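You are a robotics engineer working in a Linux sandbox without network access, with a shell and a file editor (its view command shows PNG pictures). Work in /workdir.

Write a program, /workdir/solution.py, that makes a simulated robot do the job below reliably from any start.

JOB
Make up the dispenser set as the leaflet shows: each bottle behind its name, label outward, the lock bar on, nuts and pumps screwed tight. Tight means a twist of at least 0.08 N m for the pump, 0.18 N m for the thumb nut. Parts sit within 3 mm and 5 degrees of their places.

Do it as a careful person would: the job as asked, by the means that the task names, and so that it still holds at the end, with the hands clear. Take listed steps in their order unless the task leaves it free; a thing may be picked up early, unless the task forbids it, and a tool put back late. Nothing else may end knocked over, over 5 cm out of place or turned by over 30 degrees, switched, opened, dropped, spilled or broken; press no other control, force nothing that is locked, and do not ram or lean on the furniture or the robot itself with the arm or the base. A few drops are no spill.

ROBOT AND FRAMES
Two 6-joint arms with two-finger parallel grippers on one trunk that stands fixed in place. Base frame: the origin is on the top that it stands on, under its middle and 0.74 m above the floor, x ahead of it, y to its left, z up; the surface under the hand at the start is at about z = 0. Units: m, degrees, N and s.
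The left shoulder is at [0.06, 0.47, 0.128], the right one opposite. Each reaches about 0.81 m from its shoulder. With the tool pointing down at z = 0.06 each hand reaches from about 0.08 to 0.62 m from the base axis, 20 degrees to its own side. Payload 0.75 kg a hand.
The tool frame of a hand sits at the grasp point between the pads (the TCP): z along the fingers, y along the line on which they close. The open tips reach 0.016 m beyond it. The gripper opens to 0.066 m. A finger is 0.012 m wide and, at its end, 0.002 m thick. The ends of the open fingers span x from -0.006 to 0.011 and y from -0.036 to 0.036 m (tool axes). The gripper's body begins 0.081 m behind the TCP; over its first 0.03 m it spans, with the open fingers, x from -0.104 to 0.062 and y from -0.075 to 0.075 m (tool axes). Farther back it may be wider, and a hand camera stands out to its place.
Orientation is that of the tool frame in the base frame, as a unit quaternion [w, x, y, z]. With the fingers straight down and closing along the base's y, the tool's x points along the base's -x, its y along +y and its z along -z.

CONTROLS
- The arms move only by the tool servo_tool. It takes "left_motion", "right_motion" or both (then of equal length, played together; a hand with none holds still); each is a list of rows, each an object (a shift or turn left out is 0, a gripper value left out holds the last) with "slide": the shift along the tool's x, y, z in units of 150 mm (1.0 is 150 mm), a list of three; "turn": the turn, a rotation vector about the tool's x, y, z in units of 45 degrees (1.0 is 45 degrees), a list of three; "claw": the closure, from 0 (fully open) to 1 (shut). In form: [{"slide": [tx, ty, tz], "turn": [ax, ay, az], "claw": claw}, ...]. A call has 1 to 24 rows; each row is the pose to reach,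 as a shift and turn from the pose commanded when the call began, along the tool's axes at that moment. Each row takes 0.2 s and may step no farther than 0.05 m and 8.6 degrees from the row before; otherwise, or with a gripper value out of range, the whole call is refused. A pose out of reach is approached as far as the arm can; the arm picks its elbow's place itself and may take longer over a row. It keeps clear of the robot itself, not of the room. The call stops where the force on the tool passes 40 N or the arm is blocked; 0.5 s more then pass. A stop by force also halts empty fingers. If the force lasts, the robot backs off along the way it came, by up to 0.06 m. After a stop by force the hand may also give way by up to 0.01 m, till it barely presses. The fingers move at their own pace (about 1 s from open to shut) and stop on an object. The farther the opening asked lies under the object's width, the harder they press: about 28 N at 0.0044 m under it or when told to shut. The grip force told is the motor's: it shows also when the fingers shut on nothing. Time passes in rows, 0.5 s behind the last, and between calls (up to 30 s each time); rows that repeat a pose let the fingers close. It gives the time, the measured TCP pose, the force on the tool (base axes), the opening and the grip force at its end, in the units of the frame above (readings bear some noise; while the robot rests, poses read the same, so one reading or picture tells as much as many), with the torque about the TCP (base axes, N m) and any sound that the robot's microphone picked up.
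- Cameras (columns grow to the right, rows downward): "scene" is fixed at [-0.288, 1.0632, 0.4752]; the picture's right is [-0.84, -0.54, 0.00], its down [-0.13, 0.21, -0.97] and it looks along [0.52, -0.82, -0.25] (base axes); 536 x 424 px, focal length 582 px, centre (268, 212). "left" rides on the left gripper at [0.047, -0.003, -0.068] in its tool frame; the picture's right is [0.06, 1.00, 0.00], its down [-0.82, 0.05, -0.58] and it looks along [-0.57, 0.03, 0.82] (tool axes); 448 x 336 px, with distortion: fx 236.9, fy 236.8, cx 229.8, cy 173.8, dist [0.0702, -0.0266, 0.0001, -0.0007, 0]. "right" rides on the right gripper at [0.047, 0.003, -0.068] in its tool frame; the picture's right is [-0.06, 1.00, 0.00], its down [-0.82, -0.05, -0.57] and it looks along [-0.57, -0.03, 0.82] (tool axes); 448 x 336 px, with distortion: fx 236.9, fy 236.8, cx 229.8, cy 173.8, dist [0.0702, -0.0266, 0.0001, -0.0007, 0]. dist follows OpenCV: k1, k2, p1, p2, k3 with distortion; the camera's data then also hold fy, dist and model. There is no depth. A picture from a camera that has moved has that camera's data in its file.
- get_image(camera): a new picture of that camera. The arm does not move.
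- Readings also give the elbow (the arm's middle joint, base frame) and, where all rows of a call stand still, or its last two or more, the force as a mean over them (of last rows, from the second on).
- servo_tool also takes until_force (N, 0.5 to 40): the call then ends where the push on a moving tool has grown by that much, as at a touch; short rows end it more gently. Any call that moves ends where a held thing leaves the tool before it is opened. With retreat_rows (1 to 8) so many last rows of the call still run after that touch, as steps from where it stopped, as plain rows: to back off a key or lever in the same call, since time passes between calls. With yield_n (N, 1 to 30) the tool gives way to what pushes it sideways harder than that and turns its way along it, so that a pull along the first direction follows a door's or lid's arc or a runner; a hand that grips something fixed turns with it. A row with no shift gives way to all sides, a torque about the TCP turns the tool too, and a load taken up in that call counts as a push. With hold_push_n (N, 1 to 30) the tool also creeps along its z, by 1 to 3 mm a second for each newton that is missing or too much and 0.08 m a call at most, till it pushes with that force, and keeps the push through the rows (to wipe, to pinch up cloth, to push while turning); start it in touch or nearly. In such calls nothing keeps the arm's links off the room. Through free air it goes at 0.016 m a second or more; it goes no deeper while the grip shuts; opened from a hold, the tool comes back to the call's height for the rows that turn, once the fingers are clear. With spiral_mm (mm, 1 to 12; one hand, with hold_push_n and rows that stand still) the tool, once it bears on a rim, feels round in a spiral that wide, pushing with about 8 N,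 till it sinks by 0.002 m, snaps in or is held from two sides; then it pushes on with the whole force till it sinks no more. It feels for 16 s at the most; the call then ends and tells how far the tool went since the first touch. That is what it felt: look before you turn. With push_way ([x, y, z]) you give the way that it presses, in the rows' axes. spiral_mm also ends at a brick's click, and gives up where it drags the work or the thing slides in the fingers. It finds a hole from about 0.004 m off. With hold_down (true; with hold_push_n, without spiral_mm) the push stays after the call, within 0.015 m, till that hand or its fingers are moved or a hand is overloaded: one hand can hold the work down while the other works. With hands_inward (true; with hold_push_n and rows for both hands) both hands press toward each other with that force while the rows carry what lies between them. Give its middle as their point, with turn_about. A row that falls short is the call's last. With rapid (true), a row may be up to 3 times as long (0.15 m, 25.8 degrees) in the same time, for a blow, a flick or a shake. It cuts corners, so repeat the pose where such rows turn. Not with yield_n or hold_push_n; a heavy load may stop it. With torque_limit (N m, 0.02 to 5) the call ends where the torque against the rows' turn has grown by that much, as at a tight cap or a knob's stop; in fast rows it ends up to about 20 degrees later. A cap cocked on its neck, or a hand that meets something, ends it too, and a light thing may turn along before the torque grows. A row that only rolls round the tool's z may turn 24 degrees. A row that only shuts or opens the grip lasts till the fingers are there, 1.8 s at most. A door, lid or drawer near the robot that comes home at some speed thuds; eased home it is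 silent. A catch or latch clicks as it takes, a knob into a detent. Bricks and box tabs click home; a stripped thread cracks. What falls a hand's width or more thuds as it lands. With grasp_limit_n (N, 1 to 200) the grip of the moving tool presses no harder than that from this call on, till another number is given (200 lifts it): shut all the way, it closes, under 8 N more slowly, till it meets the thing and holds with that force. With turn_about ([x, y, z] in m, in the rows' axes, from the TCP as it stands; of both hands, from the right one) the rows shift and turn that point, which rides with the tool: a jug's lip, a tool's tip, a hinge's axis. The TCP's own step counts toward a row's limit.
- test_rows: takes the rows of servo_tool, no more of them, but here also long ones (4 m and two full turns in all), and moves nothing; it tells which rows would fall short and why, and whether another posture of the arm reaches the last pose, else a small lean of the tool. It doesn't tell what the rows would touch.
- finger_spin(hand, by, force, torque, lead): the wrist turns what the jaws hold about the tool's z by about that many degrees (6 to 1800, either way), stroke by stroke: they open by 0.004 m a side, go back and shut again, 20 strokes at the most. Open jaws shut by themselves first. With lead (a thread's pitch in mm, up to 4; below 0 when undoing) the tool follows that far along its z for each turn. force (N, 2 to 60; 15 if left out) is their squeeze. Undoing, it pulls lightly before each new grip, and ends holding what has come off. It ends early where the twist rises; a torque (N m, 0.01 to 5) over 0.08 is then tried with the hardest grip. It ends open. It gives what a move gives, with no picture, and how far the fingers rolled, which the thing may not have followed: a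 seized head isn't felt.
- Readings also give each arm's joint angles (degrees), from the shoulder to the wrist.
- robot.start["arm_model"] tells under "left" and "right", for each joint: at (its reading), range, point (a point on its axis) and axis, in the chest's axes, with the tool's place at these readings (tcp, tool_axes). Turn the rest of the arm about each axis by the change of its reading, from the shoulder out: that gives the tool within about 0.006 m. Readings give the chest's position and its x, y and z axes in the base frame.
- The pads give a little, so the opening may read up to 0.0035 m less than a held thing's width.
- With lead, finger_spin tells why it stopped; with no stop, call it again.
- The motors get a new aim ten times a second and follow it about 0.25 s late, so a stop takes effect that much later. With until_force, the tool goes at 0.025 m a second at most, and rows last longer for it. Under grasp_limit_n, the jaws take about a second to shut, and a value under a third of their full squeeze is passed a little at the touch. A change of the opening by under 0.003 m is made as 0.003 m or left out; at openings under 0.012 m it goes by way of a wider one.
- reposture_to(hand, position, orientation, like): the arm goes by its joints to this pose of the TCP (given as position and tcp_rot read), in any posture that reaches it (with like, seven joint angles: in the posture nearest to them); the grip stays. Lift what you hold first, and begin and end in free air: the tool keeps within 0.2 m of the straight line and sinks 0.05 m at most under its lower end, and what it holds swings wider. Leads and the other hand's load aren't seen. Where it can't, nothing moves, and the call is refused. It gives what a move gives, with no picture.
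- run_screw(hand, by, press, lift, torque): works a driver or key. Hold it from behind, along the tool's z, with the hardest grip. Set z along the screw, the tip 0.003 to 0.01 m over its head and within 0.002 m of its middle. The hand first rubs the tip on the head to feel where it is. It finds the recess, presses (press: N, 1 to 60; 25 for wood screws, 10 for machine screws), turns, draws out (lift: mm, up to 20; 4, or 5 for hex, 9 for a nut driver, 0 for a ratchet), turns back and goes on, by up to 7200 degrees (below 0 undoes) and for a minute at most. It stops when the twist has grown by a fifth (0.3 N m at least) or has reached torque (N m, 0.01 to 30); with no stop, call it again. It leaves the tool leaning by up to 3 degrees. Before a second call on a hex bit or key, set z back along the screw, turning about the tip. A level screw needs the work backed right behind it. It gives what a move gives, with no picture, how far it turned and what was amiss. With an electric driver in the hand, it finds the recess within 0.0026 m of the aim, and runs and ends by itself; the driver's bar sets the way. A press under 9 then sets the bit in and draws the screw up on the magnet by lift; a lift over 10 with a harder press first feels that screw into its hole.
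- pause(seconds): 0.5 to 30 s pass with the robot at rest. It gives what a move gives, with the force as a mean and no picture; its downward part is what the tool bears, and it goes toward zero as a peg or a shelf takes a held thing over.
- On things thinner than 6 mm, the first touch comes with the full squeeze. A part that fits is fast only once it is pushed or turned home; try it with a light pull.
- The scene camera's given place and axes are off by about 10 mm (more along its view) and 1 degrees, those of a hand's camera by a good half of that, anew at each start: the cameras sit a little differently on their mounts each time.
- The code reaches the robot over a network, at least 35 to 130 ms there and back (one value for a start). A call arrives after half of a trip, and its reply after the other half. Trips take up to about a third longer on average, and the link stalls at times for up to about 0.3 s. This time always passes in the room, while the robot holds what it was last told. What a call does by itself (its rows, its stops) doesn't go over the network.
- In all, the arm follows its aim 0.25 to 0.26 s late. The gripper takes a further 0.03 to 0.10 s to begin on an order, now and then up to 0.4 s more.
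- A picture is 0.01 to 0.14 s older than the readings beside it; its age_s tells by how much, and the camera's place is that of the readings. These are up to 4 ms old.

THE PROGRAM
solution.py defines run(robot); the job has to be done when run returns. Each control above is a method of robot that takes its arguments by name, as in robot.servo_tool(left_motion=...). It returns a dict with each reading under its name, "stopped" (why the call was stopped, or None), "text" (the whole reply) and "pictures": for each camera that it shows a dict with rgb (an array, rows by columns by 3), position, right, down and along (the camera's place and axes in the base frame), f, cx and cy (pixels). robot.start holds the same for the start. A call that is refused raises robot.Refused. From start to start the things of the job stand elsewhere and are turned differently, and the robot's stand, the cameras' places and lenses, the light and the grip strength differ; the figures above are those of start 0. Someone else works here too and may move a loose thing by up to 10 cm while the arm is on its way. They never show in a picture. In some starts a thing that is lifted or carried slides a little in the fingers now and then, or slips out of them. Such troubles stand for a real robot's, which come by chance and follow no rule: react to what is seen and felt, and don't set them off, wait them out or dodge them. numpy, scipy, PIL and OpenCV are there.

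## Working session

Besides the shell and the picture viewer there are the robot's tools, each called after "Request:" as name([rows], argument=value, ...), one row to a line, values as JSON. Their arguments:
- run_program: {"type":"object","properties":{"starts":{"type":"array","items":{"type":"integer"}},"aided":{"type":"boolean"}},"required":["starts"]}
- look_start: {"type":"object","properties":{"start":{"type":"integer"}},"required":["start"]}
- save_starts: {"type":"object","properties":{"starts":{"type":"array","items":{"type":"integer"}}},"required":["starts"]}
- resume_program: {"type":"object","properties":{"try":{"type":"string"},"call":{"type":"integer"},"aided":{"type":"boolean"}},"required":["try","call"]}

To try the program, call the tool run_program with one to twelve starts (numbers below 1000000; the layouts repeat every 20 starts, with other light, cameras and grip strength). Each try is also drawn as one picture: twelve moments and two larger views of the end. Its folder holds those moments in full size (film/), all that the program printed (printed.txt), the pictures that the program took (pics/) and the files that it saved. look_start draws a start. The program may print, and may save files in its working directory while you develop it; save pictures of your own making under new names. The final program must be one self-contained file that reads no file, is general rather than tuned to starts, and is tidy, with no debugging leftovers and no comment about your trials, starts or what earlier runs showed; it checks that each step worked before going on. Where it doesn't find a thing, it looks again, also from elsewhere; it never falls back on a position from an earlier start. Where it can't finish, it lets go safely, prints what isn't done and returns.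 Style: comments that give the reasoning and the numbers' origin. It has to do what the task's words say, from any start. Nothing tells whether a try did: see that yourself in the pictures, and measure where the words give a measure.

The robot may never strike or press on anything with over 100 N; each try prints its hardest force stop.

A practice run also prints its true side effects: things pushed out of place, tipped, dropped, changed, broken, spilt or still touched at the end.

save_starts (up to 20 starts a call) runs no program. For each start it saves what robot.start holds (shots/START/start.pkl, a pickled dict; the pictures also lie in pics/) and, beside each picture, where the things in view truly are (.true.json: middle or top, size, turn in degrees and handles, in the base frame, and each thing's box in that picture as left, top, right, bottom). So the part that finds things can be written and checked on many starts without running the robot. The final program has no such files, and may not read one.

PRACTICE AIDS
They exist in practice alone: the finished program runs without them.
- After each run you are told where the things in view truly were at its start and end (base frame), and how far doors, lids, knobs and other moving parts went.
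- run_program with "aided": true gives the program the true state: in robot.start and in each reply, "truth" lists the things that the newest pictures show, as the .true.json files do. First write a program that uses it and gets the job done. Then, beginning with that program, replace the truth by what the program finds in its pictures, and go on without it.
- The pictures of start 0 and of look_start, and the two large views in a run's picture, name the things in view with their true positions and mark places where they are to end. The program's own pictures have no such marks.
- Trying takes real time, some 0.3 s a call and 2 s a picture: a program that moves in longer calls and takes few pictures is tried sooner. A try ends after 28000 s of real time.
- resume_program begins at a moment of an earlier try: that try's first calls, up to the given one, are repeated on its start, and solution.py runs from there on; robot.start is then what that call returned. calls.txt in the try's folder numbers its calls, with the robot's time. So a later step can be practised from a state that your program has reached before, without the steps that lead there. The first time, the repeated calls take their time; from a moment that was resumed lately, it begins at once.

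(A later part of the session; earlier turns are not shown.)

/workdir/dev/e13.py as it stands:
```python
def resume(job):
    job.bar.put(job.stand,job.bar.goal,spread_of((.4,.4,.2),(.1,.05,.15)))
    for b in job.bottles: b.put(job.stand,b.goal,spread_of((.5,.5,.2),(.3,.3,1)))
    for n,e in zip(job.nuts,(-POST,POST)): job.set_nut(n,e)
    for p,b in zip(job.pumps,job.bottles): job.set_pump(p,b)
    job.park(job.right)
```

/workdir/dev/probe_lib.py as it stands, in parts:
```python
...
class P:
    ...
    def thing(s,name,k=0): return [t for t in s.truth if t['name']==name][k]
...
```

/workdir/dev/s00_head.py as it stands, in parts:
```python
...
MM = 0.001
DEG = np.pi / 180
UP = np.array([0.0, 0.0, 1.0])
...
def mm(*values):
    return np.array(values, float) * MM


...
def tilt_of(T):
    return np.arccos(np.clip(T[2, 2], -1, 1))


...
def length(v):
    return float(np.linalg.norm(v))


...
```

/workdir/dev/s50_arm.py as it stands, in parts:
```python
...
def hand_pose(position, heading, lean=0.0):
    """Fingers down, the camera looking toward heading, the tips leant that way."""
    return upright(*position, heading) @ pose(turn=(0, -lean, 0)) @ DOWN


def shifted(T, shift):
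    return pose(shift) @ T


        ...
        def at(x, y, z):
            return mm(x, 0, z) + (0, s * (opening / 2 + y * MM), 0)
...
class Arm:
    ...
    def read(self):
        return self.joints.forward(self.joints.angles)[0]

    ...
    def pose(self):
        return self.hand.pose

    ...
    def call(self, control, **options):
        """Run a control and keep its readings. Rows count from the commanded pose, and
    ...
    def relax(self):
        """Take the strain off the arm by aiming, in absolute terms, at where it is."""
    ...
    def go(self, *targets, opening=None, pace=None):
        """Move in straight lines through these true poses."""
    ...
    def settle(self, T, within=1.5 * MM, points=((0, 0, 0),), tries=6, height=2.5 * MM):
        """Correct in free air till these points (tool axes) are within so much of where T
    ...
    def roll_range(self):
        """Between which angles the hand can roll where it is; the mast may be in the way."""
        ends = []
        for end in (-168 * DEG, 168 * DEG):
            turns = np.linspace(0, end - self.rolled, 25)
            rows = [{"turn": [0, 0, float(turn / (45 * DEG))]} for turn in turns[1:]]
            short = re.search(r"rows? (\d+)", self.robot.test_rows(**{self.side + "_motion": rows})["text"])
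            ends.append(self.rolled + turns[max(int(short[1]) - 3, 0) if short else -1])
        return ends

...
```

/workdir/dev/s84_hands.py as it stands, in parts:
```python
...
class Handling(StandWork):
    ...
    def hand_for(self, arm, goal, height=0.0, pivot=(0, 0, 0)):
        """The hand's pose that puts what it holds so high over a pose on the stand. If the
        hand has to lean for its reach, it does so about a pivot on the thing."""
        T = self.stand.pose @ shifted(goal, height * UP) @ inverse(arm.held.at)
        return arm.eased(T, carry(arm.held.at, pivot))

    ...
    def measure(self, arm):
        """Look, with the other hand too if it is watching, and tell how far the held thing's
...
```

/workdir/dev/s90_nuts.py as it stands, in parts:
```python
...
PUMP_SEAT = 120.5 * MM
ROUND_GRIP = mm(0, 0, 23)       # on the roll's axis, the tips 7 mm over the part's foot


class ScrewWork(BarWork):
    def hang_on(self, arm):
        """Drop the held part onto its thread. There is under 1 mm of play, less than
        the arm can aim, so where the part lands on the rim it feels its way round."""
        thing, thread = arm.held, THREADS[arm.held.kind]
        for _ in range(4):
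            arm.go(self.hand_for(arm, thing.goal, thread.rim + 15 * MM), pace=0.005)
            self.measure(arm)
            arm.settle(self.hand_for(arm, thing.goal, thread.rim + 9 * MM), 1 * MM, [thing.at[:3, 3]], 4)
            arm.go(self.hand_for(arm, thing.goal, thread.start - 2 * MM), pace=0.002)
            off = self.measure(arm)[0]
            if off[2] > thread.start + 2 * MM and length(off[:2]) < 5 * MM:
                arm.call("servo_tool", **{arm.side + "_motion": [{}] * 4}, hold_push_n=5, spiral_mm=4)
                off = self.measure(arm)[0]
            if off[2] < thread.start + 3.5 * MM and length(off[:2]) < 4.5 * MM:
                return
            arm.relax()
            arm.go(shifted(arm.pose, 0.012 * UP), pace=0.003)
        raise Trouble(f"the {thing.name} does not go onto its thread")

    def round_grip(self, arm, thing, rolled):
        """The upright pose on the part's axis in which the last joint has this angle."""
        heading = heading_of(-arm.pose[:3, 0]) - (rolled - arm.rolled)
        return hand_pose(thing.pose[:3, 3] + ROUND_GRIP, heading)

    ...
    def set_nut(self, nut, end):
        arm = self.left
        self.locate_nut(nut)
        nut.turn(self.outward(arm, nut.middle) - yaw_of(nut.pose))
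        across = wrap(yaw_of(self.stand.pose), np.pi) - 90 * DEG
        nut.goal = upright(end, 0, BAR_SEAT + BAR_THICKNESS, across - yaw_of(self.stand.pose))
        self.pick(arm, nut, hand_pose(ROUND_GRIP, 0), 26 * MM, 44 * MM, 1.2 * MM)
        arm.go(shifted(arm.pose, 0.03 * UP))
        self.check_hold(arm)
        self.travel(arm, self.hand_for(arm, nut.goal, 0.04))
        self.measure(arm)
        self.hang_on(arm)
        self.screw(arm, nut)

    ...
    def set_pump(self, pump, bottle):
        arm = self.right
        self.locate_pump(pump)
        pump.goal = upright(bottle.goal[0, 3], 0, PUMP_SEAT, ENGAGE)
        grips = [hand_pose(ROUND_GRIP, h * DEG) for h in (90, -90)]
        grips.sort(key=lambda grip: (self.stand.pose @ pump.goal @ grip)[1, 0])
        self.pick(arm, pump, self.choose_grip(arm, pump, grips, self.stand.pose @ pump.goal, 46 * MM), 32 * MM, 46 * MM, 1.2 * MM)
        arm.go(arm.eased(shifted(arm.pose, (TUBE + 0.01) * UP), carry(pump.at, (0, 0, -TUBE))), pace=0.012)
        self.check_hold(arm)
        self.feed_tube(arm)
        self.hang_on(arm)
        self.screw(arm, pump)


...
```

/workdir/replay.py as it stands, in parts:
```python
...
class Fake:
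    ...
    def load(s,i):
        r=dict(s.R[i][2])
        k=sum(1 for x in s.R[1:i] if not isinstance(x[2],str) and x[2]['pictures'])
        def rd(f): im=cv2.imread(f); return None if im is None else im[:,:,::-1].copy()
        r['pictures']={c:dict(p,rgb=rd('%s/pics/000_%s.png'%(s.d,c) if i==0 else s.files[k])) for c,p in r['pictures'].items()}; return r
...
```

```bash
cd /workdir && python3 - <<'EOF'
import re
p='dev/s90_nuts.py'; s=open(p).read()
s=s.replace('''ROUND_GRIP = mm(0, 0, 23)       # on the roll's axis, the tips 7 mm over the part's foot
''','''# Grips on the roll's axis. Carried by its upper 8 mm, a nut stays upright when it is
# pushed from below; turning is done with the tips 5 mm over the part's foot.
CARRY_GRIP = mm(0, 0, 26)
TURN_GRIP = mm(0, 0, 21)
''')
s=s.replace('''            arm.settle(self.hand_for(arm, thing.goal, thread.rim + 9 * MM), 1 * MM, [thing.at[:3, 3]], 4)
            arm.go(self.hand_for(arm, thing.goal, thread.start - 2 * MM), pace=0.002)
            off = self.measure(arm)[0]
            if off[2] > thread.start + 2 * MM and length(off[:2]) < 5 * MM:
                arm.call("servo_tool", **{arm.side + "_motion": [{}] * 4}, hold_push_n=5, spiral_mm=4)
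                off = self.measure(arm)[0]
            if off[2] < thread.start + 3.5 * MM and length(off[:2]) < 4.5 * MM:
                return
''','''            arm.settle(self.hand_for(arm, thing.goal, thread.rim + 7 * MM), 1 * MM, [thing.at[:3, 3]], 4)
            arm.go(self.hand_for(arm, thing.goal, thread.rim - 1 * MM), pace=0.002)
            if length(self.measure(arm)[0, :2]) < 5 * MM:
                arm.call("servo_tool", **{arm.side + "_motion": [{}] * 4}, hold_push_n=2, spiral_mm=3)
                self.measure(arm)       # a part that has tipped takes two looks to follow
                off = self.measure(arm)[0]
                if off[2] < thread.start + 3.5 * MM and length(off[:2]) < 4.5 * MM and tilt_of(thing.pose) < 6 * DEG:
                    return
''')
s=s.replace("thing.pose[:3, 3] + ROUND_GRIP, heading","thing.pose[:3, 3] + TURN_GRIP, heading")
s=s.replace("hand_pose(ROUND_GRIP, 0)","hand_pose(CARRY_GRIP, 0)").replace("hand_pose(ROUND_GRIP, h * DEG)","hand_pose(TURN_GRIP, h * DEG)")
open(p,'w').write(s)
p='dev/s50_arm.py'; s=open(p).read()
s=s.replace("(-168 * DEG, 168 * DEG)","(-160 * DEG, 160 * DEG)")
open(p,'w').write(s)
EOF
python3 - <<'EOF'
import pickle
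s=pickle.load(open('/workdir/runs/023_start9/log.pkl','rb'))['replies'][0][2]
print(s['arm_model']['left']['range'], s['arm_model']['right']['range'])
EOF
python3 build.py dev/e13.py 023_start9 195
```

```text
[[-175.0, 175.0], [-104.0, 70.0], [0.0, 0.0], [2.0, 178.0], [-175.0, 175.0], [-105.0, 126.0], [-175.0, 175.0]] [[-175.0, 175.0], [-104.0, 70.0], [0.0, 0.0], [2.0, 178.0], [-175.0, 175.0], [-105.0, 126.0], [-175.0, 175.0]]
1960 lines
```

Request:
resume_program(try="023_start9", call=195, aided=true)

```text
start 9: the program crashed; ended at 387 s after 66 calls; force stops 0; side effects: soap nut1 is still touched; picture: runs/042_start9/film.png
truly, at the start (base frame, m): dispenser stand middle [0.37, 0.033, 0.064], turned -177.0 degrees; shampoo bottle middle [0.343, 0.361, 0.068], turned -100.0 degrees; conditioner bottle middle [0.441, 0.343, 0.068], turned -100.0 degrees; body wash bottle middle [0.244, 0.379, 0.068], turned -100.0 degrees; lock bar middle [0.375, -0.118, 0.024], turned -6.0 degrees; pump middle [0.275, -0.198, 0.074], turned -96.0 degrees; pump middle [0.347, -0.188, 0.074], turned -63.0 degrees; pump middle [0.444, -0.215, 0.074], turned -96.0 degrees; thumb nut middle [0.377, 0.268, 0.016], turned -10.0 degrees; blue bottle tray middle [0.337, 0.326, 0.007], turned -100.0 degrees; blue pump tray middle [0.371, -0.162, 0.047], turned -96.0 degrees; dispenser leaflet middle [0.689, -0.02, 0.133], turned -88.0 degrees
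truly, at the end (base frame, m): dispenser stand middle [0.222, -0.002, 0.064], turned -169.0 degrees; shampoo bottle middle [0.288, 0.01, 0.074], turned -170.0 degrees; conditioner bottle middle [0.222, -0.003, 0.074], turned -169.0 degrees; body wash bottle middle [0.157, -0.015, 0.074], turned -170.0 degrees; lock bar middle [0.223, -0.003, 0.112], turned 11.0 degrees; pump middle [0.275, -0.198, 0.074], turned -96.0 degrees; pump middle [0.347, -0.188, 0.074], turned -63.0 degrees; pump middle [0.444, -0.215, 0.074], turned -96.0 degrees; thumb nut middle [0.279, 0.286, 0.016], turned -10.0 degrees; thumb nut middle [0.347, 0.019, 0.148], turned -64.0 degrees; blue pump tray middle [0.371, -0.162, 0.047], turned -96.0 degrees; blue bottle tray middle [0.337, 0.326, 0.007], turned -100.0 degrees; dispenser leaflet middle [0.689, -0.02, 0.133], turned -88.0 degrees
Traceback (most recent call last):
  File "solution.py", line 1950, in run
    try: _run(_Recorder(robot))
         ~~~~^^^^^^^^^^^^^^^^^^
  File "solution.py", line 1890, in run
    resume(job)
    ~~~~~~^^^^^
  File "solution.py", line 1878, in resume
    for n,e in zip(job.nuts,(-POST,POST)): job.set_nut(n,e)
                                           ~~~~~~~~~~~^^^^^
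  File "solution.py", line 1813, in set_nut
    self.hang_on(arm)
    ~~~~~~~~~~~~^^^^^
  File "solution.py", line 1726, in hang_on
    raise Trouble(f"the {thing.name} does not go onto its thread")
<run_path>.Trouble: the thumb nut does not go onto its thread
```

```bash
cd /workdir && cut -c1-210 runs/042_start9/dev.txt | grep -v "hold {" | head -150
```

```text
196 r go [330.0 -320.0 240.0] hd -0 lean 0 off [-1.6 3.6 -4.4] [-0.5 0.8 0.3] F [4.6 2.4 1.1] lag [-1.0 -1.2 0.2 0.0 -0.2 -0.7] mv [-37.9 -41.5 44.8 -0.7 -2.3 -28.6] 
197 l go [305.0 257.0 264.5] hd 23 lean 5 off [-1.3 -1.7 -7.3] [0.3 0.7 -0.5] F [-3.4 2.4 -2.5] lag [-0.3 -0.1 -1.4 -0.4 0.8 0.6] mv [-18.4 16.9 -24.0 -15.6 38.3 86.3] 
198    l OK  find thumb nut r0.64 m0.69 n47 c0.83 s0 [280.2 288.1 4.0] yaw 3.0 tilt 0.1
198    l OK  find thumb nut r0.61 m0.68 n37 c1.00 s0 [378.3 269.3 5.5] yaw 0.2 tilt 0.1
199 l go [378.0 269.2 171.9] hd -32 lean 0 off [-2.5 -0.5 -8.0] [0.5 1.1 -0.0] F [-0.9 -0.1 1.3] lag [-0.3 -0.4 -0.3 -0.1 0.1 -0.5] mv [-11.4 12.3 3.5 4.3 -13.4 -65.5] 
200    l OK  thumb nut r0.65 m0.69 n57 c0.00 s0 [378.3 268.7 6.2] yaw -32.7 tilt 0.1
201 l go [378.0 268.7 61.9] hd -33 lean 0 off [-4.7 2.2 -4.5] [0.5 1.0 -0.5] F [0.1 -0.4 2.0] lag [-0.1 0.0 -0.3 -0.2 -0.3 0.2] mv [-0.0 6.5 13.0 -0.1 -19.4 -0.9] 
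202    l OK  thumb nut r0.64 m0.66 n96 c0.00 s0 [378.0 268.6 6.6] yaw -32.7 tilt 0.2
203 l go [378.0 268.6 32.3] hd -33 lean 0 off [-3.7 2.1 -4.7] [0.7 0.8 -0.1] F [0.6 0.2 1.4] lag [-0.2 -0.1 -0.1 0.3 -0.2 0.1] mv [0.0 3.2 2.0 -0.3 -5.0 0.6] 
204 l go [378.0 268.6 32.3] hd -33 lean 0 off [-2.5 1.4 -3.8] [0.6 0.7 -0.1] F [-2.7 0.9 -1.4] lag [-0.2 -0.9 -0.6 0.3 -0.3 -0.5] mv [-0.1 0.0 -0.3 0.1 0.1 -0.1] 
205 l go [378.0 268.6 32.3] hd -33 lean 0 off [-1.9 0.7 -3.6] [0.3 0.6 -0.2] F [-1.2 -0.6 -2.7] lag [-0.2 -1.2 -0.7 0.2 -0.3 -0.3] mv [-0.0 -0.0 0.0 0.2 -0.2 -0.3] 
206 l go [378.0 268.6 32.3] hd -33 lean 0 off [-0.9 0.1 -3.1] [0.1 0.3 -0.2] F [2.2 -1.6 -2.8] lag [-0.2 -1.4 -0.8 -0.0 0.0 0.6] mv [-0.0 -0.1 -0.0 0.0 -0.3 -0.1] 
207 l go [378.0 268.6 32.3] hd -33 lean 0 off [-0.9 0.1 -2.6] [0.1 0.3 -0.1] F [0.9 -0.8 -3.8] lag [-0.1 -1.5 -0.8 -0.1 0.2 0.6] mv [0.0 -0.1 -0.0 -0.0 0.1 0.2] 
208 l go [378.0 268.6 32.3] hd -33 lean 0 off [-0.9 0.3 -1.3] [0.1 0.3 -0.0] F [0.8 -0.4 -3.1] lag [-0.1 -1.5 -0.9 -0.2 0.1 0.5] mv [-0.0 -0.2 -0.0 -0.0 0.2 0.0] 
209 gripped {'opening': 0.0247, 'squeeze': 32.9}
210 l go [377.7 269.5 62.6] hd -32 lean 0 off [-1.2 0.5 -1.4] [0.1 0.3 0.2] F [-0.6 -0.3 -3.0] lag [-0.1 -1.5 -1.0 -0.1 0.1 -0.0] mv [-0.0 -2.9 -2.1 0.1 5.3 0.1] 
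211    l OK  thumb nut r0.79 m0.83 n78 c0.00 s1 in hand [-0.2 -0.3 -26.4 -0.9 0.7 -0.4]
212 l go [341.3 20.4 183.3] hd -79 lean 1 off [0.5 0.9 -6.3] [0.8 0.5 0.2] F [-6.7 9.2 -5.0] lag [0.2 -0.8 -0.7 -0.2 -0.1 -0.3] mv [25.8 28.0 -68.1 -0.5 39.9 -21.3] 
213    l OK  thumb nut r0.87 m0.92 n77 c0.00 s0 in hand [-0.3 -0.2 -26.4 -0.6 0.8 -0.4]
213    l OK  stand r0.60 m0.61 n270 c0.00 s4 [222.1 -0.5 -0.7] yaw -169.9 tilt 0.5
213    l OK  lock bar r0.68 m0.70 n220 c0.00 s5 [222.5 -2.0 107.8] yaw -169.7 tilt 0.4
213 measure {'off': [[-0.2, -0.6, 35.5]], 'turn': [-0.5, 0.2, 0.2]}
214 l go [341.5 20.1 170.3] hd -79 lean 1 off [0.2 0.3 -6.8] [0.8 0.2 0.1] F [4.5 -6.5 1.5] lag [-0.2 -1.5 -0.2 0.3 0.1 -0.4] mv [-0.1 -0.3 3.5 0.1 -2.8 -0.1] 
215    l OK  thumb nut r0.86 m0.91 n79 c0.00 s0 in hand [-0.4 -0.1 -26.4 -0.4 0.8 -0.4]
215    l OK  stand r0.63 m0.64 n262 c0.00 s2 [221.7 -1.3 0.3] yaw -169.7 tilt 0.4
215    l OK  lock bar r0.68 m0.70 n192 c0.00 s4 [221.7 -2.2 108.9] yaw -169.5 tilt 0.2
215 measure {'off': [[-0.3, 0.7, 20.7]], 'turn': [-0.6, 0.5, 0.1]}
216 l go [341.6 20.1 154.2] hd -79 lean 1 off [0.0 0.3 2.1] [-0.1 -0.0 0.1] F [4.6 -5.2 9.6] lag [-0.1 -0.8 0.3 0.0 -0.3 -0.3] mv [-0.3 -1.2 3.6 0.7 -2.8 -0.2] 
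217    l OK  thumb nut r0.84 m0.89 n78 c0.00 s0 in hand [-1.0 -0.1 -26.2 -0.4 3.0 -0.4]
217    l OK  stand r0.61 m0.62 n255 c0.00 s0 [221.9 -1.7 0.4] yaw -169.7 tilt 0.2
217    l OK  lock bar r0.65 m0.67 n177 c0.00 s4 [221.6 -2.0 109.2] yaw -169.6 tilt 0.3
217 measure {'off': [[0.2, 0.6, 13.3]], 'turn': [-2.2, 0.2, 0.3]}
218 CALL servo_tool {'hold_push_n': 2, 'spiral_mm': 3} t 311.6 the left tool went since the first touch: [-0.0009, 0.0009, -0.0051] | stopped in row 4 (left hand): it sank and bears again, or is held from two s
219    l OK  thumb nut r0.80 m0.84 n77 c0.00 s1 in hand [-2.3 -0.2 -26.0 -0.6 7.4 -0.4]
219    l OK  stand r0.65 m0.66 n279 c0.00 s2 [222.0 -1.1 0.5] yaw -169.7 tilt 0.4
219    l OK  lock bar r0.63 m0.66 n171 c0.00 s6 [221.3 -1.7 109.3] yaw -169.5 tilt 0.2
219 measure {'off': [[1.4, -2.0, 8.5]], 'turn': [-6.9, -0.2, 0.2]}
220    l OK  thumb nut r0.79 m0.84 n77 c0.00 s0 in hand [-2.3 -0.2 -26.0 -0.5 7.3 -0.4]
220    l OK  stand r0.65 m0.66 n279 c0.00 s2 [222.2 -1.5 0.2] yaw -169.7 tilt 0.3
220    l OK  lock bar r0.63 m0.65 n170 c0.00 s5 [221.2 -1.9 109.0] yaw -169.6 tilt 0.3
220 measure {'off': [[1.8, -2.2, 8.9]], 'turn': [-6.8, 0.0, 0.3]}
221 CALL reposture_to {'hand': 'left', 'position': [0.34279387120789173, 0.021483000166171717, 0.15795277053521872], 'orientation': [-0.009379207828497545, 0.6578990410792563, 0.7520792254077107, -0.03818011154
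222 l go [339.6 21.2 163.6] hd -79 lean 1 off [-0.4 0.3 -6.6] [0.4 0.4 -0.0] F [-5.0 7.4 -2.9] lag [-0.0 -0.4 -1.5 -0.2 0.7 0.2] mv [-0.0 0.6 -2.2 0.2 2.1 -0.0] 
223 l go [341.4 21.0 169.9] hd -79 lean 7 off [-1.4 1.1 -15.7] [2.0 1.3 -0.2] F [5.5 -7.5 0.9] lag [-0.2 -2.6 0.1 0.0 -0.8 -0.2] mv [-1.1 -4.8 9.0 2.6 -8.7 -1.4] 
224    l OK  thumb nut r0.79 m0.83 n78 c0.00 s0 in hand [-2.5 -0.1 -26.0 -0.3 7.3 -0.4]
224    l OK  stand r0.56 m0.58 n180 c0.00 s3 [221.9 -0.9 0.3] yaw -170.0 tilt 0.2
224    l OK  lock bar r0.65 m0.68 n177 c0.00 s7 [220.9 -1.8 109.5] yaw -169.8 tilt 0.3
224 measure {'off': [[1.8, -1.3, 11.6]], 'turn': [-2.0, -0.5, 0.2]}
225 l go [341.5 21.0 162.0] hd -79 lean 7 off [-2.2 2.0 -10.5] [1.7 0.7 0.2] F [3.8 -6.0 2.0] lag [-0.4 -1.8 -0.3 0.4 -0.6 -0.6] mv [-0.1 -0.7 1.8 0.0 -1.3 -0.2] 
226 l go [341.5 21.0 162.0] hd -79 lean 7 off [-2.6 1.5 -9.3] [1.5 0.8 0.0] F [-3.3 4.9 -4.3] lag [-0.5 -2.2 -1.2 0.4 -0.9 -0.7] mv [-0.0 -0.1 -0.1 0.2 0.0 -0.2] 
227 l go [341.5 21.0 162.0] hd -79 lean 7 off [-1.7 -0.9 -6.0] [0.5 0.6 -0.1] F [2.9 -4.8 -1.7] lag [-0.5 -2.4 -1.1 0.1 -0.8 -0.7] mv [-0.1 -0.2 -0.3 0.4 -0.4 -0.2] 
228 l go [341.5 21.0 162.0] hd -79 lean 7 off [-1.7 -0.7 -5.5] [0.5 0.6 -0.2] F [-1.5 0.7 -5.0] lag [-0.6 -2.8 -1.0 -0.2 -0.9 -0.5] mv [-0.0 -0.0 -0.0 0.0 0.1 -0.2] 
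229 l go [341.5 21.0 154.0] hd -79 lean 7 off [2.4 -0.9 4.2] [-1.0 -0.9 -0.2] F [6.5 -9.7 0.8] lag [-0.4 -1.9 -0.7 0.0 0.2 0.1] mv [-0.2 -1.3 2.0 -0.4 -2.8 -0.4] 
230    l OK  thumb nut r0.76 m0.80 n78 c0.00 s2 in hand [-2.8 -0.0 -26.3 -0.1 7.4 -0.4]
230    l OK  stand r0.63 m0.66 n112 c0.00 s4 [222.1 -0.5 0.8] yaw -169.6 tilt 0.2
230    l OK  lock bar r0.59 m0.61 n191 c0.00 s6 [220.6 -1.3 109.3] yaw -169.5 tilt 0.5
230 measure {'off': [[-2.5, 3.8, 14.9]], 'turn': [1.0, 1.0, -0.1]}
231 CALL servo_tool {'hold_push_n': 2, 'spiral_mm': 3} t 327.8 the left tool went since the first touch: [0.0018, -0.002, -0.007] | stopped in row 4 (left hand): it sank and bears again, or is held from two sid
232    l OK  thumb nut r0.83 m0.87 n78 c0.00 s0 in hand [-3.4 -0.0 -26.2 -0.0 9.3 -0.5]
232    l OK  stand r0.60 m0.63 n83 c0.00 s2 [221.9 -1.2 0.2] yaw -169.6 tilt 0.1
232    l OK  lock bar r0.70 m0.72 n188 c0.00 s7 [220.3 -2.6 108.5] yaw -169.5 tilt 0.5
232 measure {'off': [[-4.6, 6.9, 7.3]], 'turn': [0.4, 1.8, 0.0]}
233    l OK  thumb nut r0.84 m0.88 n80 c0.00 s0 in hand [-3.5 -0.0 -26.1 -0.0 9.5 -0.5]
233    l OK  stand r0.60 m0.62 n88 c0.00 s2 [222.0 -1.0 0.4] yaw -169.6 tilt 0.2
233    l OK  lock bar r0.71 m0.74 n187 c0.00 s7 [220.2 -2.1 109.1] yaw -169.8 tilt 0.6
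233 measure {'off': [[-4.5, 6.9, 7.4]], 'turn': [-0.0, 1.9, 0.1]}
234 CALL reposture_to {'hand': 'left', 'position': [0.35516602593301166, 0.016459059745250137, 0.1750163362996245], 'orientation': [0.08541904977735626, 0.6520612484136095, 0.7484937975763458, -0.08530386416897
235 l go [347.1 15.2 163.2] hd -80 lean 10 off [2.1 -1.2 0.8] [-0.6 -0.4 0.0] F [1.8 -2.9 -3.0] lag [-0.3 -2.0 -1.1 -0.1 0.1 0.3] mv [-0.1 -0.1 -2.3 0.1 1.6 -0.1] 
236 l go [341.5 21.1 170.1] hd -79 lean 9 off [0.8 1.0 3.8] [-0.4 -0.5 -0.4] F [0.8 -2.4 -1.4] lag [-0.4 -1.8 -0.7 0.2 -0.3 -0.1] mv [-0.5 -1.6 0.8 1.7 2.1 -0.7] 
237    l OK  thumb nut r0.82 m0.86 n80 c0.00 s0 in hand [-3.5 -0.1 -26.0 -0.1 9.4 -0.4]
237    l OK  stand r0.53 m0.56 n110 c0.00 s3 [222.8 -1.0 -0.1] yaw -169.5 tilt 0.1
237    l OK  lock bar r0.58 m0.60 n226 c0.00 s7 [220.9 -2.3 108.8] yaw -169.6 tilt 0.8
237 measure {'off': [[-0.3, 0.8, 30.8]], 'turn': [0.5, 0.2, -0.4]}
238 l go [341.5 21.1 162.0] hd -79 lean 9 off [1.3 -0.1 1.0] [-0.4 -0.4 -0.2] F [4.2 -5.8 0.5] lag [-0.3 -1.4 -0.6 -0.0 -0.2 0.4] mv [-0.1 -0.1 2.2 -0.1 -2.2 0.0] 
239 l go [341.5 21.1 162.0] hd -79 lean 9 off [1.4 -0.3 3.1] [-0.6 -0.4 0.2] F [2.2 -3.3 -1.1] lag [-0.1 -1.1 -1.3 0.1 0.1 0.2] mv [-0.0 -0.1 -0.2 0.1 0.2 0.3] 
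240 l go [341.5 21.1 162.0] hd -79 lean 9 off [0.8 1.2 3.2] [-0.2 -0.3 0.2] F [-2.6 4.4 -2.5] lag [-0.1 -0.9 -1.1 0.2 -0.1 -0.3] mv [0.0 -0.0 0.0 -0.2 0.4 0.1] 
241 l go [341.5 21.1 162.0] hd -79 lean 9 off [0.0 0.3 4.0] [-0.3 -0.1 -0.1] F [-3.5 4.9 -2.6] lag [-0.1 -0.7 -0.9 0.1 -0.3 -0.3] mv [0.0 0.0 -0.2 0.2 0.1 -0.3] 
242 l go [341.5 21.1 154.0] hd -79 lean 9 off [1.9 -0.5 3.0] [-0.3 -0.5 -0.1] F [2.8 -2.3 7.2] lag [-0.1 -0.7 0.0 0.1 -0.3 0.3] mv [-0.0 0.3 1.3 -0.2 -1.7 -0.1] 
243    l OK  thumb nut r0.82 m0.86 n80 c0.00 s0 in hand [-3.5 -0.1 -26.0 -0.2 9.4 -0.4]
243    l OK  stand r0.63 m0.66 n110 c0.00 s1 [221.2 -1.2 0.8] yaw -169.5 tilt 0.2
243    l OK  lock bar r0.73 m0.75 n186 c0.00 s3 [219.6 -2.5 109.5] yaw -169.8 tilt 0.6
243 measure {'off': [[-2.3, 2.5, 14.1]], 'turn': [0.5, 0.4, 0.0]}
244 CALL servo_tool {'hold_push_n': 2, 'spiral_mm': 3} t 356.1 the left tool went since the first touch: [-0.0013, 0.0023, -0.0002]
245    l OK  thumb nut r0.80 m0.84 n81 c0.00 s0 in hand [-3.5 -0.1 -26.0 -0.2 9.7 -0.4]
245    l OK  stand r0.64 m0.66 n111 c0.00 s1 [221.6 -0.9 0.9] yaw -169.5 tilt 0.2
245    l OK  lock bar r0.69 m0.70 n181 c0.00 s2 [220.1 -2.4 109.3] yaw -169.8 tilt 0.5
245 measure {'off': [[-1.2, -0.1, 13.9]], 'turn': [0.3, -0.2, 1.7]}
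246    l OK  thumb nut r0.80 m0.84 n81 c0.00 s0 in hand [-3.6 -0.1 -26.0 -0.4 9.8 -0.4]
246    l OK  stand r0.64 m0.66 n113 c0.00 s1 [221.9 -1.5 0.8] yaw -169.5 tilt 0.1
246    l OK  lock bar r0.72 m0.74 n178 c0.00 s3 [220.2 -2.9 109.1] yaw -169.8 tilt 0.6
246 measure {'off': [[-0.8, -0.9, 13.9]], 'turn': [-0.0, -0.4, 1.7]}
247 CALL reposture_to {'hand': 'left', 'position': [0.34851681386120065, 0.02389227790448767, 0.17263283766987134], 'orientation': [0.06833999220961857, 0.6399606563712544, 0.7590202459580583, -0.09832736133666
248 l go [342.3 23.2 170.0] hd -78 lean 10 off [0.9 -0.7 2.0] [-0.3 -0.2 0.3] F [-2.3 4.8 -3.3] lag [-0.1 -1.1 -0.9 0.0 -0.1 0.1] mv [-0.0 -0.1 -2.5 -0.0 2.2 0.4] 
249 l go [341.3 21.2 170.0] hd -79 lean 10 off [2.5 0.2 3.1] [-0.2 -0.1 0.2] F [-6.1 8.0 -3.3] lag [0.2 -0.8 -0.4 0.0 -0.5 -0.4] mv [0.0 0.4 -0.8 -0.0 0.5 -1.7] 
250    l OK  thumb nut r0.82 m0.86 n81 c0.00 s0 in hand [-3.6 -0.2 -26.0 -0.5 9.9 -0.4]
250    l OK  stand r0.51 m0.53 n94 c0.00 s1 [222.2 -0.8 0.2] yaw -169.7 tilt 0.2
250    l OK  lock bar r0.64 m0.67 n211 c0.00 s9 [219.9 -1.9 109.7] yaw -169.9 tilt 0.8
250 measure {'off': [[-2.7, 2.3, 29.4]], 'turn': [0.1, -0.0, 0.3]}
251 l go [341.3 21.3 161.9] hd -79 lean 10 off [2.9 -0.9 -0.4] [0.1 -0.0 0.2] F [4.5 -6.1 1.4] lag [0.1 -2.1 0.6 0.1 -0.7 -0.4] mv [-0.0 -0.2 2.3 -0.0 -2.0 -0.4] 
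252 l go [341.3 21.3 161.9] hd -79 lean 10 off [1.5 1.0 -4.7] [0.5 0.3 0.3] F [5.8 -7.8 0.7] lag [0.2 -2.3 0.1 0.2 -0.5 -0.2] mv [0.0 -0.2 1.0 -0.0 -0.4 0.1] 
253 l go [341.3 21.3 161.9] hd -79 lean 10 off [1.0 -0.0 -0.8] [-0.2 -0.2 0.1] F [4.3 -4.7 -0.6] lag [0.2 -1.9 -1.0 0.2 0.2 -0.4] mv [0.1 -0.6 0.3 0.0 -0.6 -0.1] 
254 l go [341.3 21.3 161.9] hd -79 lean 10 off [0.3 0.5 -0.6] [-0.0 0.1 0.1] F [0.9 -1.1 -1.3] lag [0.2 -1.2 -1.0 0.1 0.1 -0.1] mv [-0.0 0.1 -0.2 0.1 0.4 0.0] 
255 l go [341.3 21.3 153.9] hd -79 lean 10 off [1.1 -0.2 1.6] [-0.2 -0.2 0.0] F [4.9 -4.0 5.8] lag [0.3 -1.2 -0.0 0.1 -0.0 -0.4] mv [-0.0 0.0 1.1 -0.0 -1.4 -0.2] 
256    l OK  thumb nut r0.79 m0.83 n82 c0.00 s0 in hand [-3.6 -0.2 -26.0 -0.5 10.0 -0.3]
256    l OK  stand r0.62 m0.64 n116 c0.00 s1 [221.3 -1.5 0.3] yaw -169.5 tilt 0.1
256    l OK  lock bar r0.64 m0.66 n176 c0.00 s2 [219.3 -2.8 109.2] yaw -169.8 tilt 0.6
256 measure {'off': [[-1.7, 1.7, 12.7]], 'turn': [0.3, 0.1, -0.0]}
257 CALL servo_tool {'hold_push_n': 2, 'spiral_mm': 3} t 384.0 the left tool went since the first touch: [0.0007, -0.0019, 0.0]
258    l OK  thumb nut r0.80 m0.84 n82 c0.00 s0 in hand [-3.6 -0.1 -26.0 -0.5 10.2 -0.3]
258    l OK  stand r0.59 m0.62 n103 c0.00 s0 [221.8 -1.5 0.1] yaw -169.6 tilt 0.1
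258    l OK  lock bar r0.68 m0.70 n180 c0.00 s1 [219.9 -2.6 109.0] yaw -169.9 tilt 0.7
258 measure {'off': [[-2.2, 4.1, 12.5]], 'turn': [0.4, -0.1, -0.4]}
259    l OK  thumb nut r0.77 m0.81 n83 c0.00 s0 in hand [-3.7 -0.1 -26.0 -0.5 10.4 -0.3]
259    l OK  stand r0.59 m0.61 n102 c0.00 s0 [221.4 -1.5 0.3] yaw -169.6 tilt 0.0
259    l OK  lock bar r0.72 m0.73 n180 c0.00 s1 [219.9 -2.9 109.2] yaw -169.8 tilt 0.5
259 measure {'off': [[-2.2, 4.0, 12.6]], 'turn': [0.4, -0.1, -0.4]}
260 CALL reposture_to {'hand': 'left', 'position': [0.34613607336889296, 0.020031862586895627, 0.17524876617768348], 'orientation': [0.07969930349128586, 0.6564808312376197, 0.7434112354002025, -0.1001033182332
261 l go [343.7 19.6 167.9] hd -80 lean 11 off [-0.2 0.7 -1.9] [0.2 0.2 -0.0] F [0.4 0.9 -2.8] lag [0.2 -1.6 -1.3 0.0 0.2 0.3] mv [-0.0 -0.0 -1.9 0.0 2.2 0.1] 
261 Traceback (most recent call last):
  File "solution.py", line 1950, in run
    try: _run(_Recorder(robot))
         ~~~~^^^^^^^^^^^^^^^^^^
  File "solution.py", line 1890, in run
    resume(job)
    ~~~~~~^^^^^
  File "solution.py", line 1878, in resume
    for n,e in zip(job.nuts,(-POST,POST)): job.set_nut(n,e)
                                           ~~~~~~~~~~~^^^^^
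  File "solution.py", line 1813, in set_nut
    self.hang_on(arm)
    ~~~~~~~~~~~~^^^^^
  File "solution.py", line 1726, in hang_on
    raise Trouble(f"the {thing.name} does not go onto its thread")
<run_path>.Trouble: the thumb nut does not go onto its thread

261 left zeros [1.8 0.0 -0.0 -4.3 -0.6 4.6] mount [5.3 -3.5 1.6] sag [0.1 -1.5 -0.6 0.1 -0.0 -0.1]
261 right zeros [0.9 0.2 -0.3 -2.6 0.3 1.6] mount [4.7 4.3 -6.6] sag [-0.1 -0.2 -0.1 0.1 0.0 0.0]
261 stand [221.6 -1.4 0.6] yaw -169.7 tilt 0.1
261 shampoo bottle [286.5 10.4 12.7] yaw -169.7 tilt 0.1
261 conditioner bottle [221.6 -1.4 12.6] yaw -169.7 tilt 0.1
261 body wash bottle [156.6 -13.2 12.6] yaw -169.7 tilt 0.1
261 lock bar [219.9 -2.7 109.2] yaw -169.9 tilt 0.6
261 thumb nut [343.7 19.3 139.7] yaw -80.2 tilt 0.2
261 thumb nut [279.9 287.3 4.2] yaw 3.0 tilt 0.1
261 pump [452.5 -217.0 94.2] yaw -95.8 tilt 0.1
261 pump [281.6 -198.7 93.9] yaw 23.1 tilt 0.7
261 pump [353.5 -184.3 93.6] yaw -60.9 tilt 0.2
261 pump rack [360.3 -207.1 -1.8] yaw 174.0 tilt 0.1
261 real 85 cpu 6
```

```bash
cd /workdir && python3 - <<'EOF'
p='dev/s90_nuts.py'; s=open(p).read()
s=s.replace("tilt_of(thing.pose) < 6 * DEG:","tilt_of(thing.pose) < 12 * DEG:")
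s=s.replace('''            arm.relax()
            arm.go(shifted(arm.pose, 0.012 * UP), pace=0.003)
        raise''','''            arm.relax()
            arm.go(shifted(arm.pose, 0.025 * UP), pace=0.003)
        raise''')
open(p,'w').write(s)
EOF
python3 build.py dev/e13.py 023_start9 195
```

```text
1960 lines
```

Request:
resume_program(try="023_start9", call=195, aided=true)

```text
start 9: the program ran to its end; ended at 934 s after 410 calls; force stops 1, the hardest at 41 N; side effects: none; picture: runs/043_start9/film.png
truly, at the start (base frame, m): dispenser stand middle [0.37, 0.033, 0.064], turned -177.0 degrees; shampoo bottle middle [0.343, 0.361, 0.068], turned -100.0 degrees; conditioner bottle middle [0.441, 0.343, 0.068], turned -100.0 degrees; body wash bottle middle [0.244, 0.379, 0.068], turned -100.0 degrees; lock bar middle [0.375, -0.118, 0.024], turned -6.0 degrees; pump middle [0.275, -0.198, 0.074], turned -96.0 degrees; pump middle [0.347, -0.188, 0.074], turned -63.0 degrees; pump middle [0.444, -0.215, 0.074], turned -96.0 degrees; thumb nut middle [0.377, 0.268, 0.016], turned -10.0 degrees; blue bottle tray middle [0.337, 0.326, 0.007], turned -100.0 degrees; blue pump tray middle [0.371, -0.162, 0.047], turned -96.0 degrees; dispenser leaflet middle [0.689, -0.02, 0.133], turned -88.0 degrees
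truly, at the end (base frame, m): dispenser stand middle [0.222, 0.0, 0.064], turned -170.0 degrees; shampoo bottle middle [0.287, 0.012, 0.074], turned -172.0 degrees; conditioner bottle middle [0.222, 0.0, 0.074], turned -172.0 degrees; body wash bottle middle [0.156, -0.012, 0.074], turned -169.0 degrees; lock bar middle [0.222, -0.001, 0.112], turned 10.0 degrees; pump middle [0.219, 0.006, 0.1], turned -154.0 degrees; pump middle [0.162, -0.009, 0.105], turned 113.0 degrees; pump middle [0.284, 0.018, 0.1], turned -153.0 degrees; thumb nut middle [0.101, -0.021, 0.125], turned -88.0 degrees; thumb nut middle [0.342, 0.021, 0.125], turned -126.0 degrees; blue pump tray middle [0.371, -0.162, 0.047], turned -96.0 degrees; blue bottle tray middle [0.337, 0.326, 0.007], turned -100.0 degrees
```

```bash
cd /workdir && grep -E "stroke|twist|screwed|range|gripped|measure|CALL servo|nozzle" runs/043_start9/dev.txt | sed -e "s/'opening'/o/; s/'torque'/t/; s/'by'/by/; s/'squeeze'/sq/" | cut -c1-170
```

```text
208 gripped {o: 0.0247, sq: 33.2}
212 measure {'off': [[2.1, 0.6, 35.2]], 'turn': [-0.1, 0.4, 0.1]}
214 measure {'off': [[4.2, 0.9, 21.8]], 'turn': [-0.4, -0.0, -0.2]}
220 measure {'off': [[-0.3, 1.5, 13.2]], 'turn': [0.1, 0.3, 0.3]}
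221 CALL servo_tool {'hold_push_n': 2, 'spiral_mm': 3} t 314.0 the left tool went since the first touch: [-0.002, 0.0029, -0.006] | stopped in row 4 (left hand): it sank 
222 measure {'off': [[1.2, -1.4, 7.4]], 'turn': [0.2, 0.5, 0.2]}
223 measure {'off': [[1.3, -1.4, 7.5]], 'turn': [0.1, 0.7, 0.2]}
227 range {'low': -160.0, 'high': 160.0}
229 measure {'off': [[0.1, -1.1, 5.9]], 'turn': [0.8, 0.3, 0.3]}
234 gripped {o: 0.0242, sq: 32.9}
235 CALL servo_tool {'torque_limit': 0.18} t 330.3 
235 stroke {by: 320.1495, t: 0.14, o: 0.0242}
238 measure {'off': [[0.3, -1.6, 5.1]], 'turn': [1.3, -0.2, 40.1]}
242 gripped {o: 0.0247, sq: 33.2}
243 CALL servo_tool {'torque_limit': 0.18} t 344.8 
243 stroke {by: 320.0635, t: 0.11, o: 0.0247}
246 measure {'off': [[0.4, -1.8, 4.4]], 'turn': [1.4, -0.7, 80.0]}
249 gripped {o: 0.025, sq: 33.0}
250 CALL servo_tool {'torque_limit': 0.18} t 358.4 
250 stroke {by: 319.5349, t: 0.1, o: 0.025}
253 measure {'off': [[0.4, -2.0, 3.4]], 'turn': [1.4, -1.5, 120.5]}
255 gripped {o: 0.0242, sq: 33.2}
256 CALL servo_tool {'torque_limit': 0.18} t 370.7 
256 stroke {by: 319.4059, t: 0.12, o: 0.0242}
259 measure {'off': [[0.6, -2.1, 2.6]], 'turn': [1.0, -2.5, 161.1]}
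260 gripped {o: 0.025, sq: 32.3}
261 CALL servo_tool {'torque_limit': 0.18} t 382.3 
261 stroke {by: 317.9136, t: 0.12, o: 0.025}
264 measure {'off': [[0.6, -2.2, 1.7]], 'turn': [-0.1, 2.6, -156.8]}
265 gripped {o: 0.0247, sq: 33.1}
266 CALL servo_tool {'torque_limit': 0.18} t 394.5 
266 stroke {by: 318.8185, t: 0.07, o: 0.0247}
269 measure {'off': [[0.6, -2.4, 0.9]], 'turn': [0.7, 2.2, -115.6]}
271 gripped {o: 0.0244, sq: 32.6}
272 CALL servo_tool {'torque_limit': 0.18} t 407.0 stopped in row 23 (left hand): the torque grew by the amount asked; the commanded pose is now the measured one
272 stroke {by: 304.608, t: -0.37, o: 0.0242}
274 twist {by: 306.7534, t: 0.37, o: 0.0242}
275 twist {by: 309.4696, t: 0.47, o: 0.0244}
276 twist {by: 312.5663, t: 0.48, o: 0.0244}
277 twist {by: 315.6993, t: 0.45, o: 0.0247}
278 twist {by: 318.6356, t: 0.42, o: 0.0247}
279 twist {by: 321.6943, t: 0.4, o: 0.0247}
280 twist {by: 325.0771, t: 0.18, o: 0.0244}
281 twist {by: 327.9502, t: 0.25, o: 0.0242}
282 screwed {'total': 2243.8362}
284 measure {'off': [[0.8, -1.6, 0.6]], 'turn': [1.1, 1.8, -83.7]}
297 gripped {o: 0.025, sq: 33.3}
301 measure {'off': [[-1.6, -2.5, 34.9]], 'turn': [-0.3, -0.6, 0.2]}
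303 measure {'off': [[-2.6, -1.1, 16.6]], 'turn': [-1.3, -0.4, 0.1]}
309 measure {'off': [[1.3, 1.9, 13.4]], 'turn': [0.8, -0.0, 0.3]}
310 CALL servo_tool {'hold_push_n': 2, 'spiral_mm': 3} t 460.6 the left tool went since the first touch: [-0.0001, 0.0022, -0.0057] | stopped in row 4 (left hand): it san
311 measure {'off': [[0.9, -0.8, 6.4]], 'turn': [0.6, 0.4, 0.7]}
312 measure {'off': [[1.0, -2.8, 7.1]], 'turn': [-6.8, 0.4, 0.8]}
316 range {'low': -160.0, 'high': 160.0}
318 measure {'off': [[1.0, -0.2, 8.0]], 'turn': [0.3, 0.1, 0.8]}
322 gripped {o: 0.0244, sq: 33.3}
323 CALL servo_tool {'torque_limit': 0.18} t 475.5 
323 stroke {by: 318.247, t: 0.1, o: 0.0244}
326 measure {'off': [[1.3, -1.7, 8.2]], 'turn': [0.4, -0.2, 42.6]}
330 gripped {o: 0.025, sq: 32.9}
331 CALL servo_tool {'torque_limit': 0.18} t 491.4 
331 stroke {by: 319.5231, t: 0.12, o: 0.025}
334 measure {'off': [[1.7, -2.6, 8.3]], 'turn': [0.7, -0.7, 83.1]}
335 gripped {o: 0.0247, sq: 32.9}
336 CALL servo_tool {'torque_limit': 0.18} t 502.9 
336 stroke {by: 318.7279, t: 0.11, o: 0.0242}
339 measure {'off': [[1.8, -3.3, 7.8]], 'turn': [1.0, -1.4, 124.3]}
342 gripped {o: 0.0247, sq: 33.0}
343 CALL servo_tool {'torque_limit': 0.18} t 516.3 
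343 stroke {by: 319.7538, t: 0.06, o: 0.0247}
346 measure {'off': [[1.6, -4.3, 6.1]], 'turn': [0.8, -2.9, 164.6]}
348 gripped {o: 0.025, sq: 33.6}
349 CALL servo_tool {'torque_limit': 0.18} t 529.2 
349 stroke {by: 320.1082, t: 0.07, o: 0.025}
352 measure {'off': [[1.3, -5.5, 4.5]], 'turn': [0.4, 3.2, -155.5]}
353 gripped {o: 0.0242, sq: 33.3}
354 CALL servo_tool {'torque_limit': 0.18} t 541.5 
354 stroke {by: 318.7709, t: 0.13, o: 0.0242}
357 measure {'off': [[0.9, -6.3, 2.6]], 'turn': [1.7, 2.8, -114.2]}
359 gripped {o: 0.025, sq: 33.2}
360 CALL servo_tool {'torque_limit': 0.18} t 553.8 stopped in row 21 (left hand): the torque grew by the amount asked; the commanded pose is now the measured one
360 stroke {by: 277.4429, t: -0.2, o: 0.0247}
362 twist {by: 279.6714, t: 0.42, o: 0.0247}
363 twist {by: 282.9395, t: 0.35, o: 0.025}
364 twist {by: 285.9146, t: 0.32, o: 0.025}
365 twist {by: 288.6116, t: 0.29, o: 0.025}
366 twist {by: 292.0073, t: 0.27, o: 0.025}
367 twist {by: 294.8869, t: 0.2, o: 0.0247}
368 twist {by: 297.9509, t: 0.15, o: 0.0247}
369 twist {by: 301.0166, t: 0.19, o: 0.0244}
370 screwed {'total': 2216.1475}
372 measure {'off': [[0.8, -6.3, 2.4]], 'turn': [2.6, 1.3, -55.3]}
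376 nozzle {'turn': 0.0, 'best': 0.9659, 'other': 0.3827}
388 gripped {o: 0.0309, sq: 33.0}
392 measure {'off': [[8.0, 3.9, 108.5]], 'turn': [-3.8, 3.2, 1.4]}
395 measure {'off': [[4.8, 4.6, 103.6]], 'turn': [-3.5, 2.6, 0.5]}
398 measure {'off': [[-0.9, -1.2, 17.8]], 'turn': [1.7, -1.0, 0.3]}
404 measure {'off': [[0.5, 1.2, 12.9]], 'turn': [-0.2, 0.3, -0.1]}
405 CALL servo_tool {'hold_push_n': 2, 'spiral_mm': 3} t 618.2 the right tool went since the first touch: [-0.0022, 0.0017, -0.0089] | stopped in row 4 (right hand): it s
406 measure {'off': [[1.3, -1.6, 3.7]], 'turn': [0.0, 0.7, 0.4]}
407 measure {'off': [[1.3, -1.7, 3.7]], 'turn': [0.0, 0.8, 0.4]}
411 range {'low': -160.0, 'high': 160.0}
414 measure {'off': [[1.2, -0.8, 6.3]], 'turn': [-0.7, 0.3, 0.9]}
419 gripped {o: 0.0309, sq: 33.6}
420 CALL servo_tool {'torque_limit': 0.08} t 635.1 
420 stroke {by: 179.8031, t: 0.05, o: 0.0307}
424 measure {'off': [[1.4, -1.6, 4.4]], 'turn': [-0.0, -1.4, -177.7]}
429 gripped {o: 0.0309, sq: 33.2}
430 CALL servo_tool {'torque_limit': 0.08} t 652.4 
430 stroke {by: 179.3459, t: 0.08, o: 0.0307}
434 measure {'off': [[1.3, -2.3, 2.4]], 'turn': [-0.8, -0.0, 1.9]}
438 gripped {o: 0.0309, sq: 32.9}
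439 CALL servo_tool {'torque_limit': 0.08} t 669.0 
439 stroke {by: 179.6317, t: 0.1, o: 0.0307}
443 measure {'off': [[1.3, -2.6, 1.1]], 'turn': [0.2, -0.7, -177.1]}
448 gripped {o: 0.0307, sq: 33.0}
449 CALL servo_tool {'torque_limit': 0.08} t 686.6 stopped in row 22 (right hand): the torque grew by the amount asked; the commanded pose is now the measured one
449 stroke {by: 172.4102, t: -0.1, o: 0.0307}
451 twist {by: 174.8314, t: 0.2, o: 0.0307}
452 twist {by: 177.8741, t: 0.21, o: 0.0307}
453 twist {by: 180.5987, t: 0.22, o: 0.0307}
454 twist {by: 183.6917, t: 0.39, o: 0.0307}
455 twist {by: 186.5379, t: 0.38, o: 0.0307}
456 twist {by: 189.8426, t: 0.29, o: 0.0307}
457 twist {by: 192.8083, t: 0.14, o: 0.0302}
458 twist {by: 195.5757, t: 0.26, o: 0.0302}
459 screwed {'total': 734.3564}
461 measure {'off': [[1.2, -2.4, -1.0]], 'turn': [-0.6, -0.3, -12.7]}
463 nozzle {'turn': 244.0, 'best': 0.9472, 'other': 0.4641}
471 gripped {o: 0.0307, sq: 32.7}
475 measure {'off': [[0.4, -0.3, 107.9]], 'turn': [0.8, -0.1, 0.3]}
476 measure {'off': [[0.6, -0.7, 107.6]], 'turn': [1.1, 0.0, 0.3]}
479 measure {'off': [[1.5, 0.6, 18.7]], 'turn': [1.6, -0.7, 0.1]}
484 measure {'off': [[0.5, 0.4, 12.6]], 'turn': [0.1, 0.0, 0.1]}
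485 CALL servo_tool {'hold_push_n': 2, 'spiral_mm': 3} t 736.9 the right tool went since the first touch: [-0.0006, -0.001, -0.0062] | stopped in row 4 (right hand): it s
486 measure {'off': [[1.4, 0.2, 4.2]], 'turn': [-0.6, 0.4, 0.2]}
487 measure {'off': [[1.6, 0.2, 4.2]], 'turn': [-0.4, 0.6, 0.2]}
491 range {'low': -160.0, 'high': 160.0}
494 measure {'off': [[0.0, -0.0, 8.5]], 'turn': [-0.0, 0.0, 0.3]}
497 gripped {o: 0.0309, sq: 32.6}
498 CALL servo_tool {'torque_limit': 0.08} t 753.9 
498 stroke {by: 179.6135, t: 0.07, o: 0.0309}
502 measure {'off': [[0.0, -0.0, 6.5]], 'turn': [-0.0, -0.0, -179.4]}
507 gripped {o: 0.0309, sq: 33.5}
508 CALL servo_tool {'torque_limit': 0.08} t 771.0 
508 stroke {by: 179.9603, t: 0.13, o: 0.0309}
512 measure {'off': [[0.6, -1.6, 3.3]], 'turn': [-0.1, 0.1, 2.0]}
518 gripped {o: 0.0307, sq: 32.7}
519 CALL servo_tool {'torque_limit': 0.08} t 792.3 
519 stroke {by: 179.5435, t: 0.1, o: 0.0307}
523 measure {'off': [[0.6, -1.4, 1.2]], 'turn': [-0.1, -0.2, -177.1]}
525 gripped {o: 0.0307, sq: 32.9}
526 CALL servo_tool {'torque_limit': 0.08} t 808.2 stopped in row 23 (right hand): the torque grew by the amount asked; the commanded pose is now the measured one
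526 stroke {by: 175.2713, t: -0.12, o: 0.0307}
528 twist {by: 177.8025, t: 0.22, o: 0.0307}
529 twist {by: 181.104, t: 0.19, o: 0.0307}
530 twist {by: 183.8988, t: 0.2, o: 0.0307}
531 twist {by: 186.9281, t: 0.36, o: 0.0307}
532 twist {by: 189.488, t: 0.29, o: 0.0307}
533 twist {by: 192.7906, t: 0.15, o: 0.0304}
534 twist {by: 195.5275, t: 0.3, o: 0.0299}
535 twist {by: 198.2725, t: 0.34, o: 0.0299}
536 screwed {'total': 737.3897}
538 measure {'off': [[0.6, -1.3, -1.0]], 'turn': [-0.2, -0.0, -15.4]}
540 nozzle {'turn': 0.0, 'best': 0.9633, 'other': 0.1238}
551 gripped {o: 0.0309, sq: 32.3}
555 measure {'off': [[0.5, -0.4, 105.6]], 'turn': [1.0, -0.5, 0.8]}
558 measure {'off': [[0.0, 0.2, 104.1]], 'turn': [0.6, -0.4, 0.0]}
561 measure {'off': [[-1.1, -0.7, 29.8]], 'turn': [0.3, -0.3, -0.2]}
565 measure {'off': [[-0.5, -1.4, 18.2]], 'turn': [0.1, -0.2, 0.3]}
566 CALL servo_tool {'hold_push_n': 2, 'spiral_mm': 3} t 880.5 the right tool went since the first touch: [0.0026, -0.0008, 0.0001]
567 measure {'off': [[-3.7, 0.5, 6.0]], 'turn': [-0.3, -0.5, 2.6]}
568 measure {'off': [[-4.0, 0.6, 6.1]], 'turn': [-0.1, -0.6, 2.6]}
572 range {'low': -160.0, 'high': 160.0}
575 measure {'off': [[-1.5, -0.3, 6.8]], 'turn': [0.4, -0.6, 2.7]}
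580 gripped {o: 0.0307, sq: 32.9}
581 CALL servo_tool {'torque_limit': 0.08} t 901.2 
581 stroke {by: 179.794, t: 0.08, o: 0.0307}
585 measure {'off': [[-1.6, -0.4, 4.8]], 'turn': [0.9, 0.5, -177.1]}
591 gripped {o: 0.0307, sq: 32.8}
592 CALL servo_tool {'torque_limit': 0.08} t 919.3 stops so far: 1, the hardest at 41 N | stopped in row 3 (right hand): the force on the tool passed its limit at 41 N (t
592 stroke {by: 0.9649, t: -0.06, o: 0.0403}
594 twist {by: 3.2573, t: 0.09, o: 0.0309}
595 twist {by: 6.7501, t: 0.08, o: 0.0309}
596 twist {by: 9.358, t: 0.07, o: 0.0309}
597 twist {by: 12.3415, t: 0.09, o: 0.0309}
598 twist {by: 15.4828, t: 0.08, o: 0.0309}
599 twist {by: 18.4474, t: 0.09, o: 0.0309}
600 twist {by: 21.608, t: 0.04, o: 0.0309}
601 twist {by: 24.3219, t: 0.07, o: 0.0309}
602 screwed {'total': 204.1159}
604 measure {'off': [[-1.9, -0.3, 4.7]], 'turn': [-1.0, -0.6, 158.6]}
```

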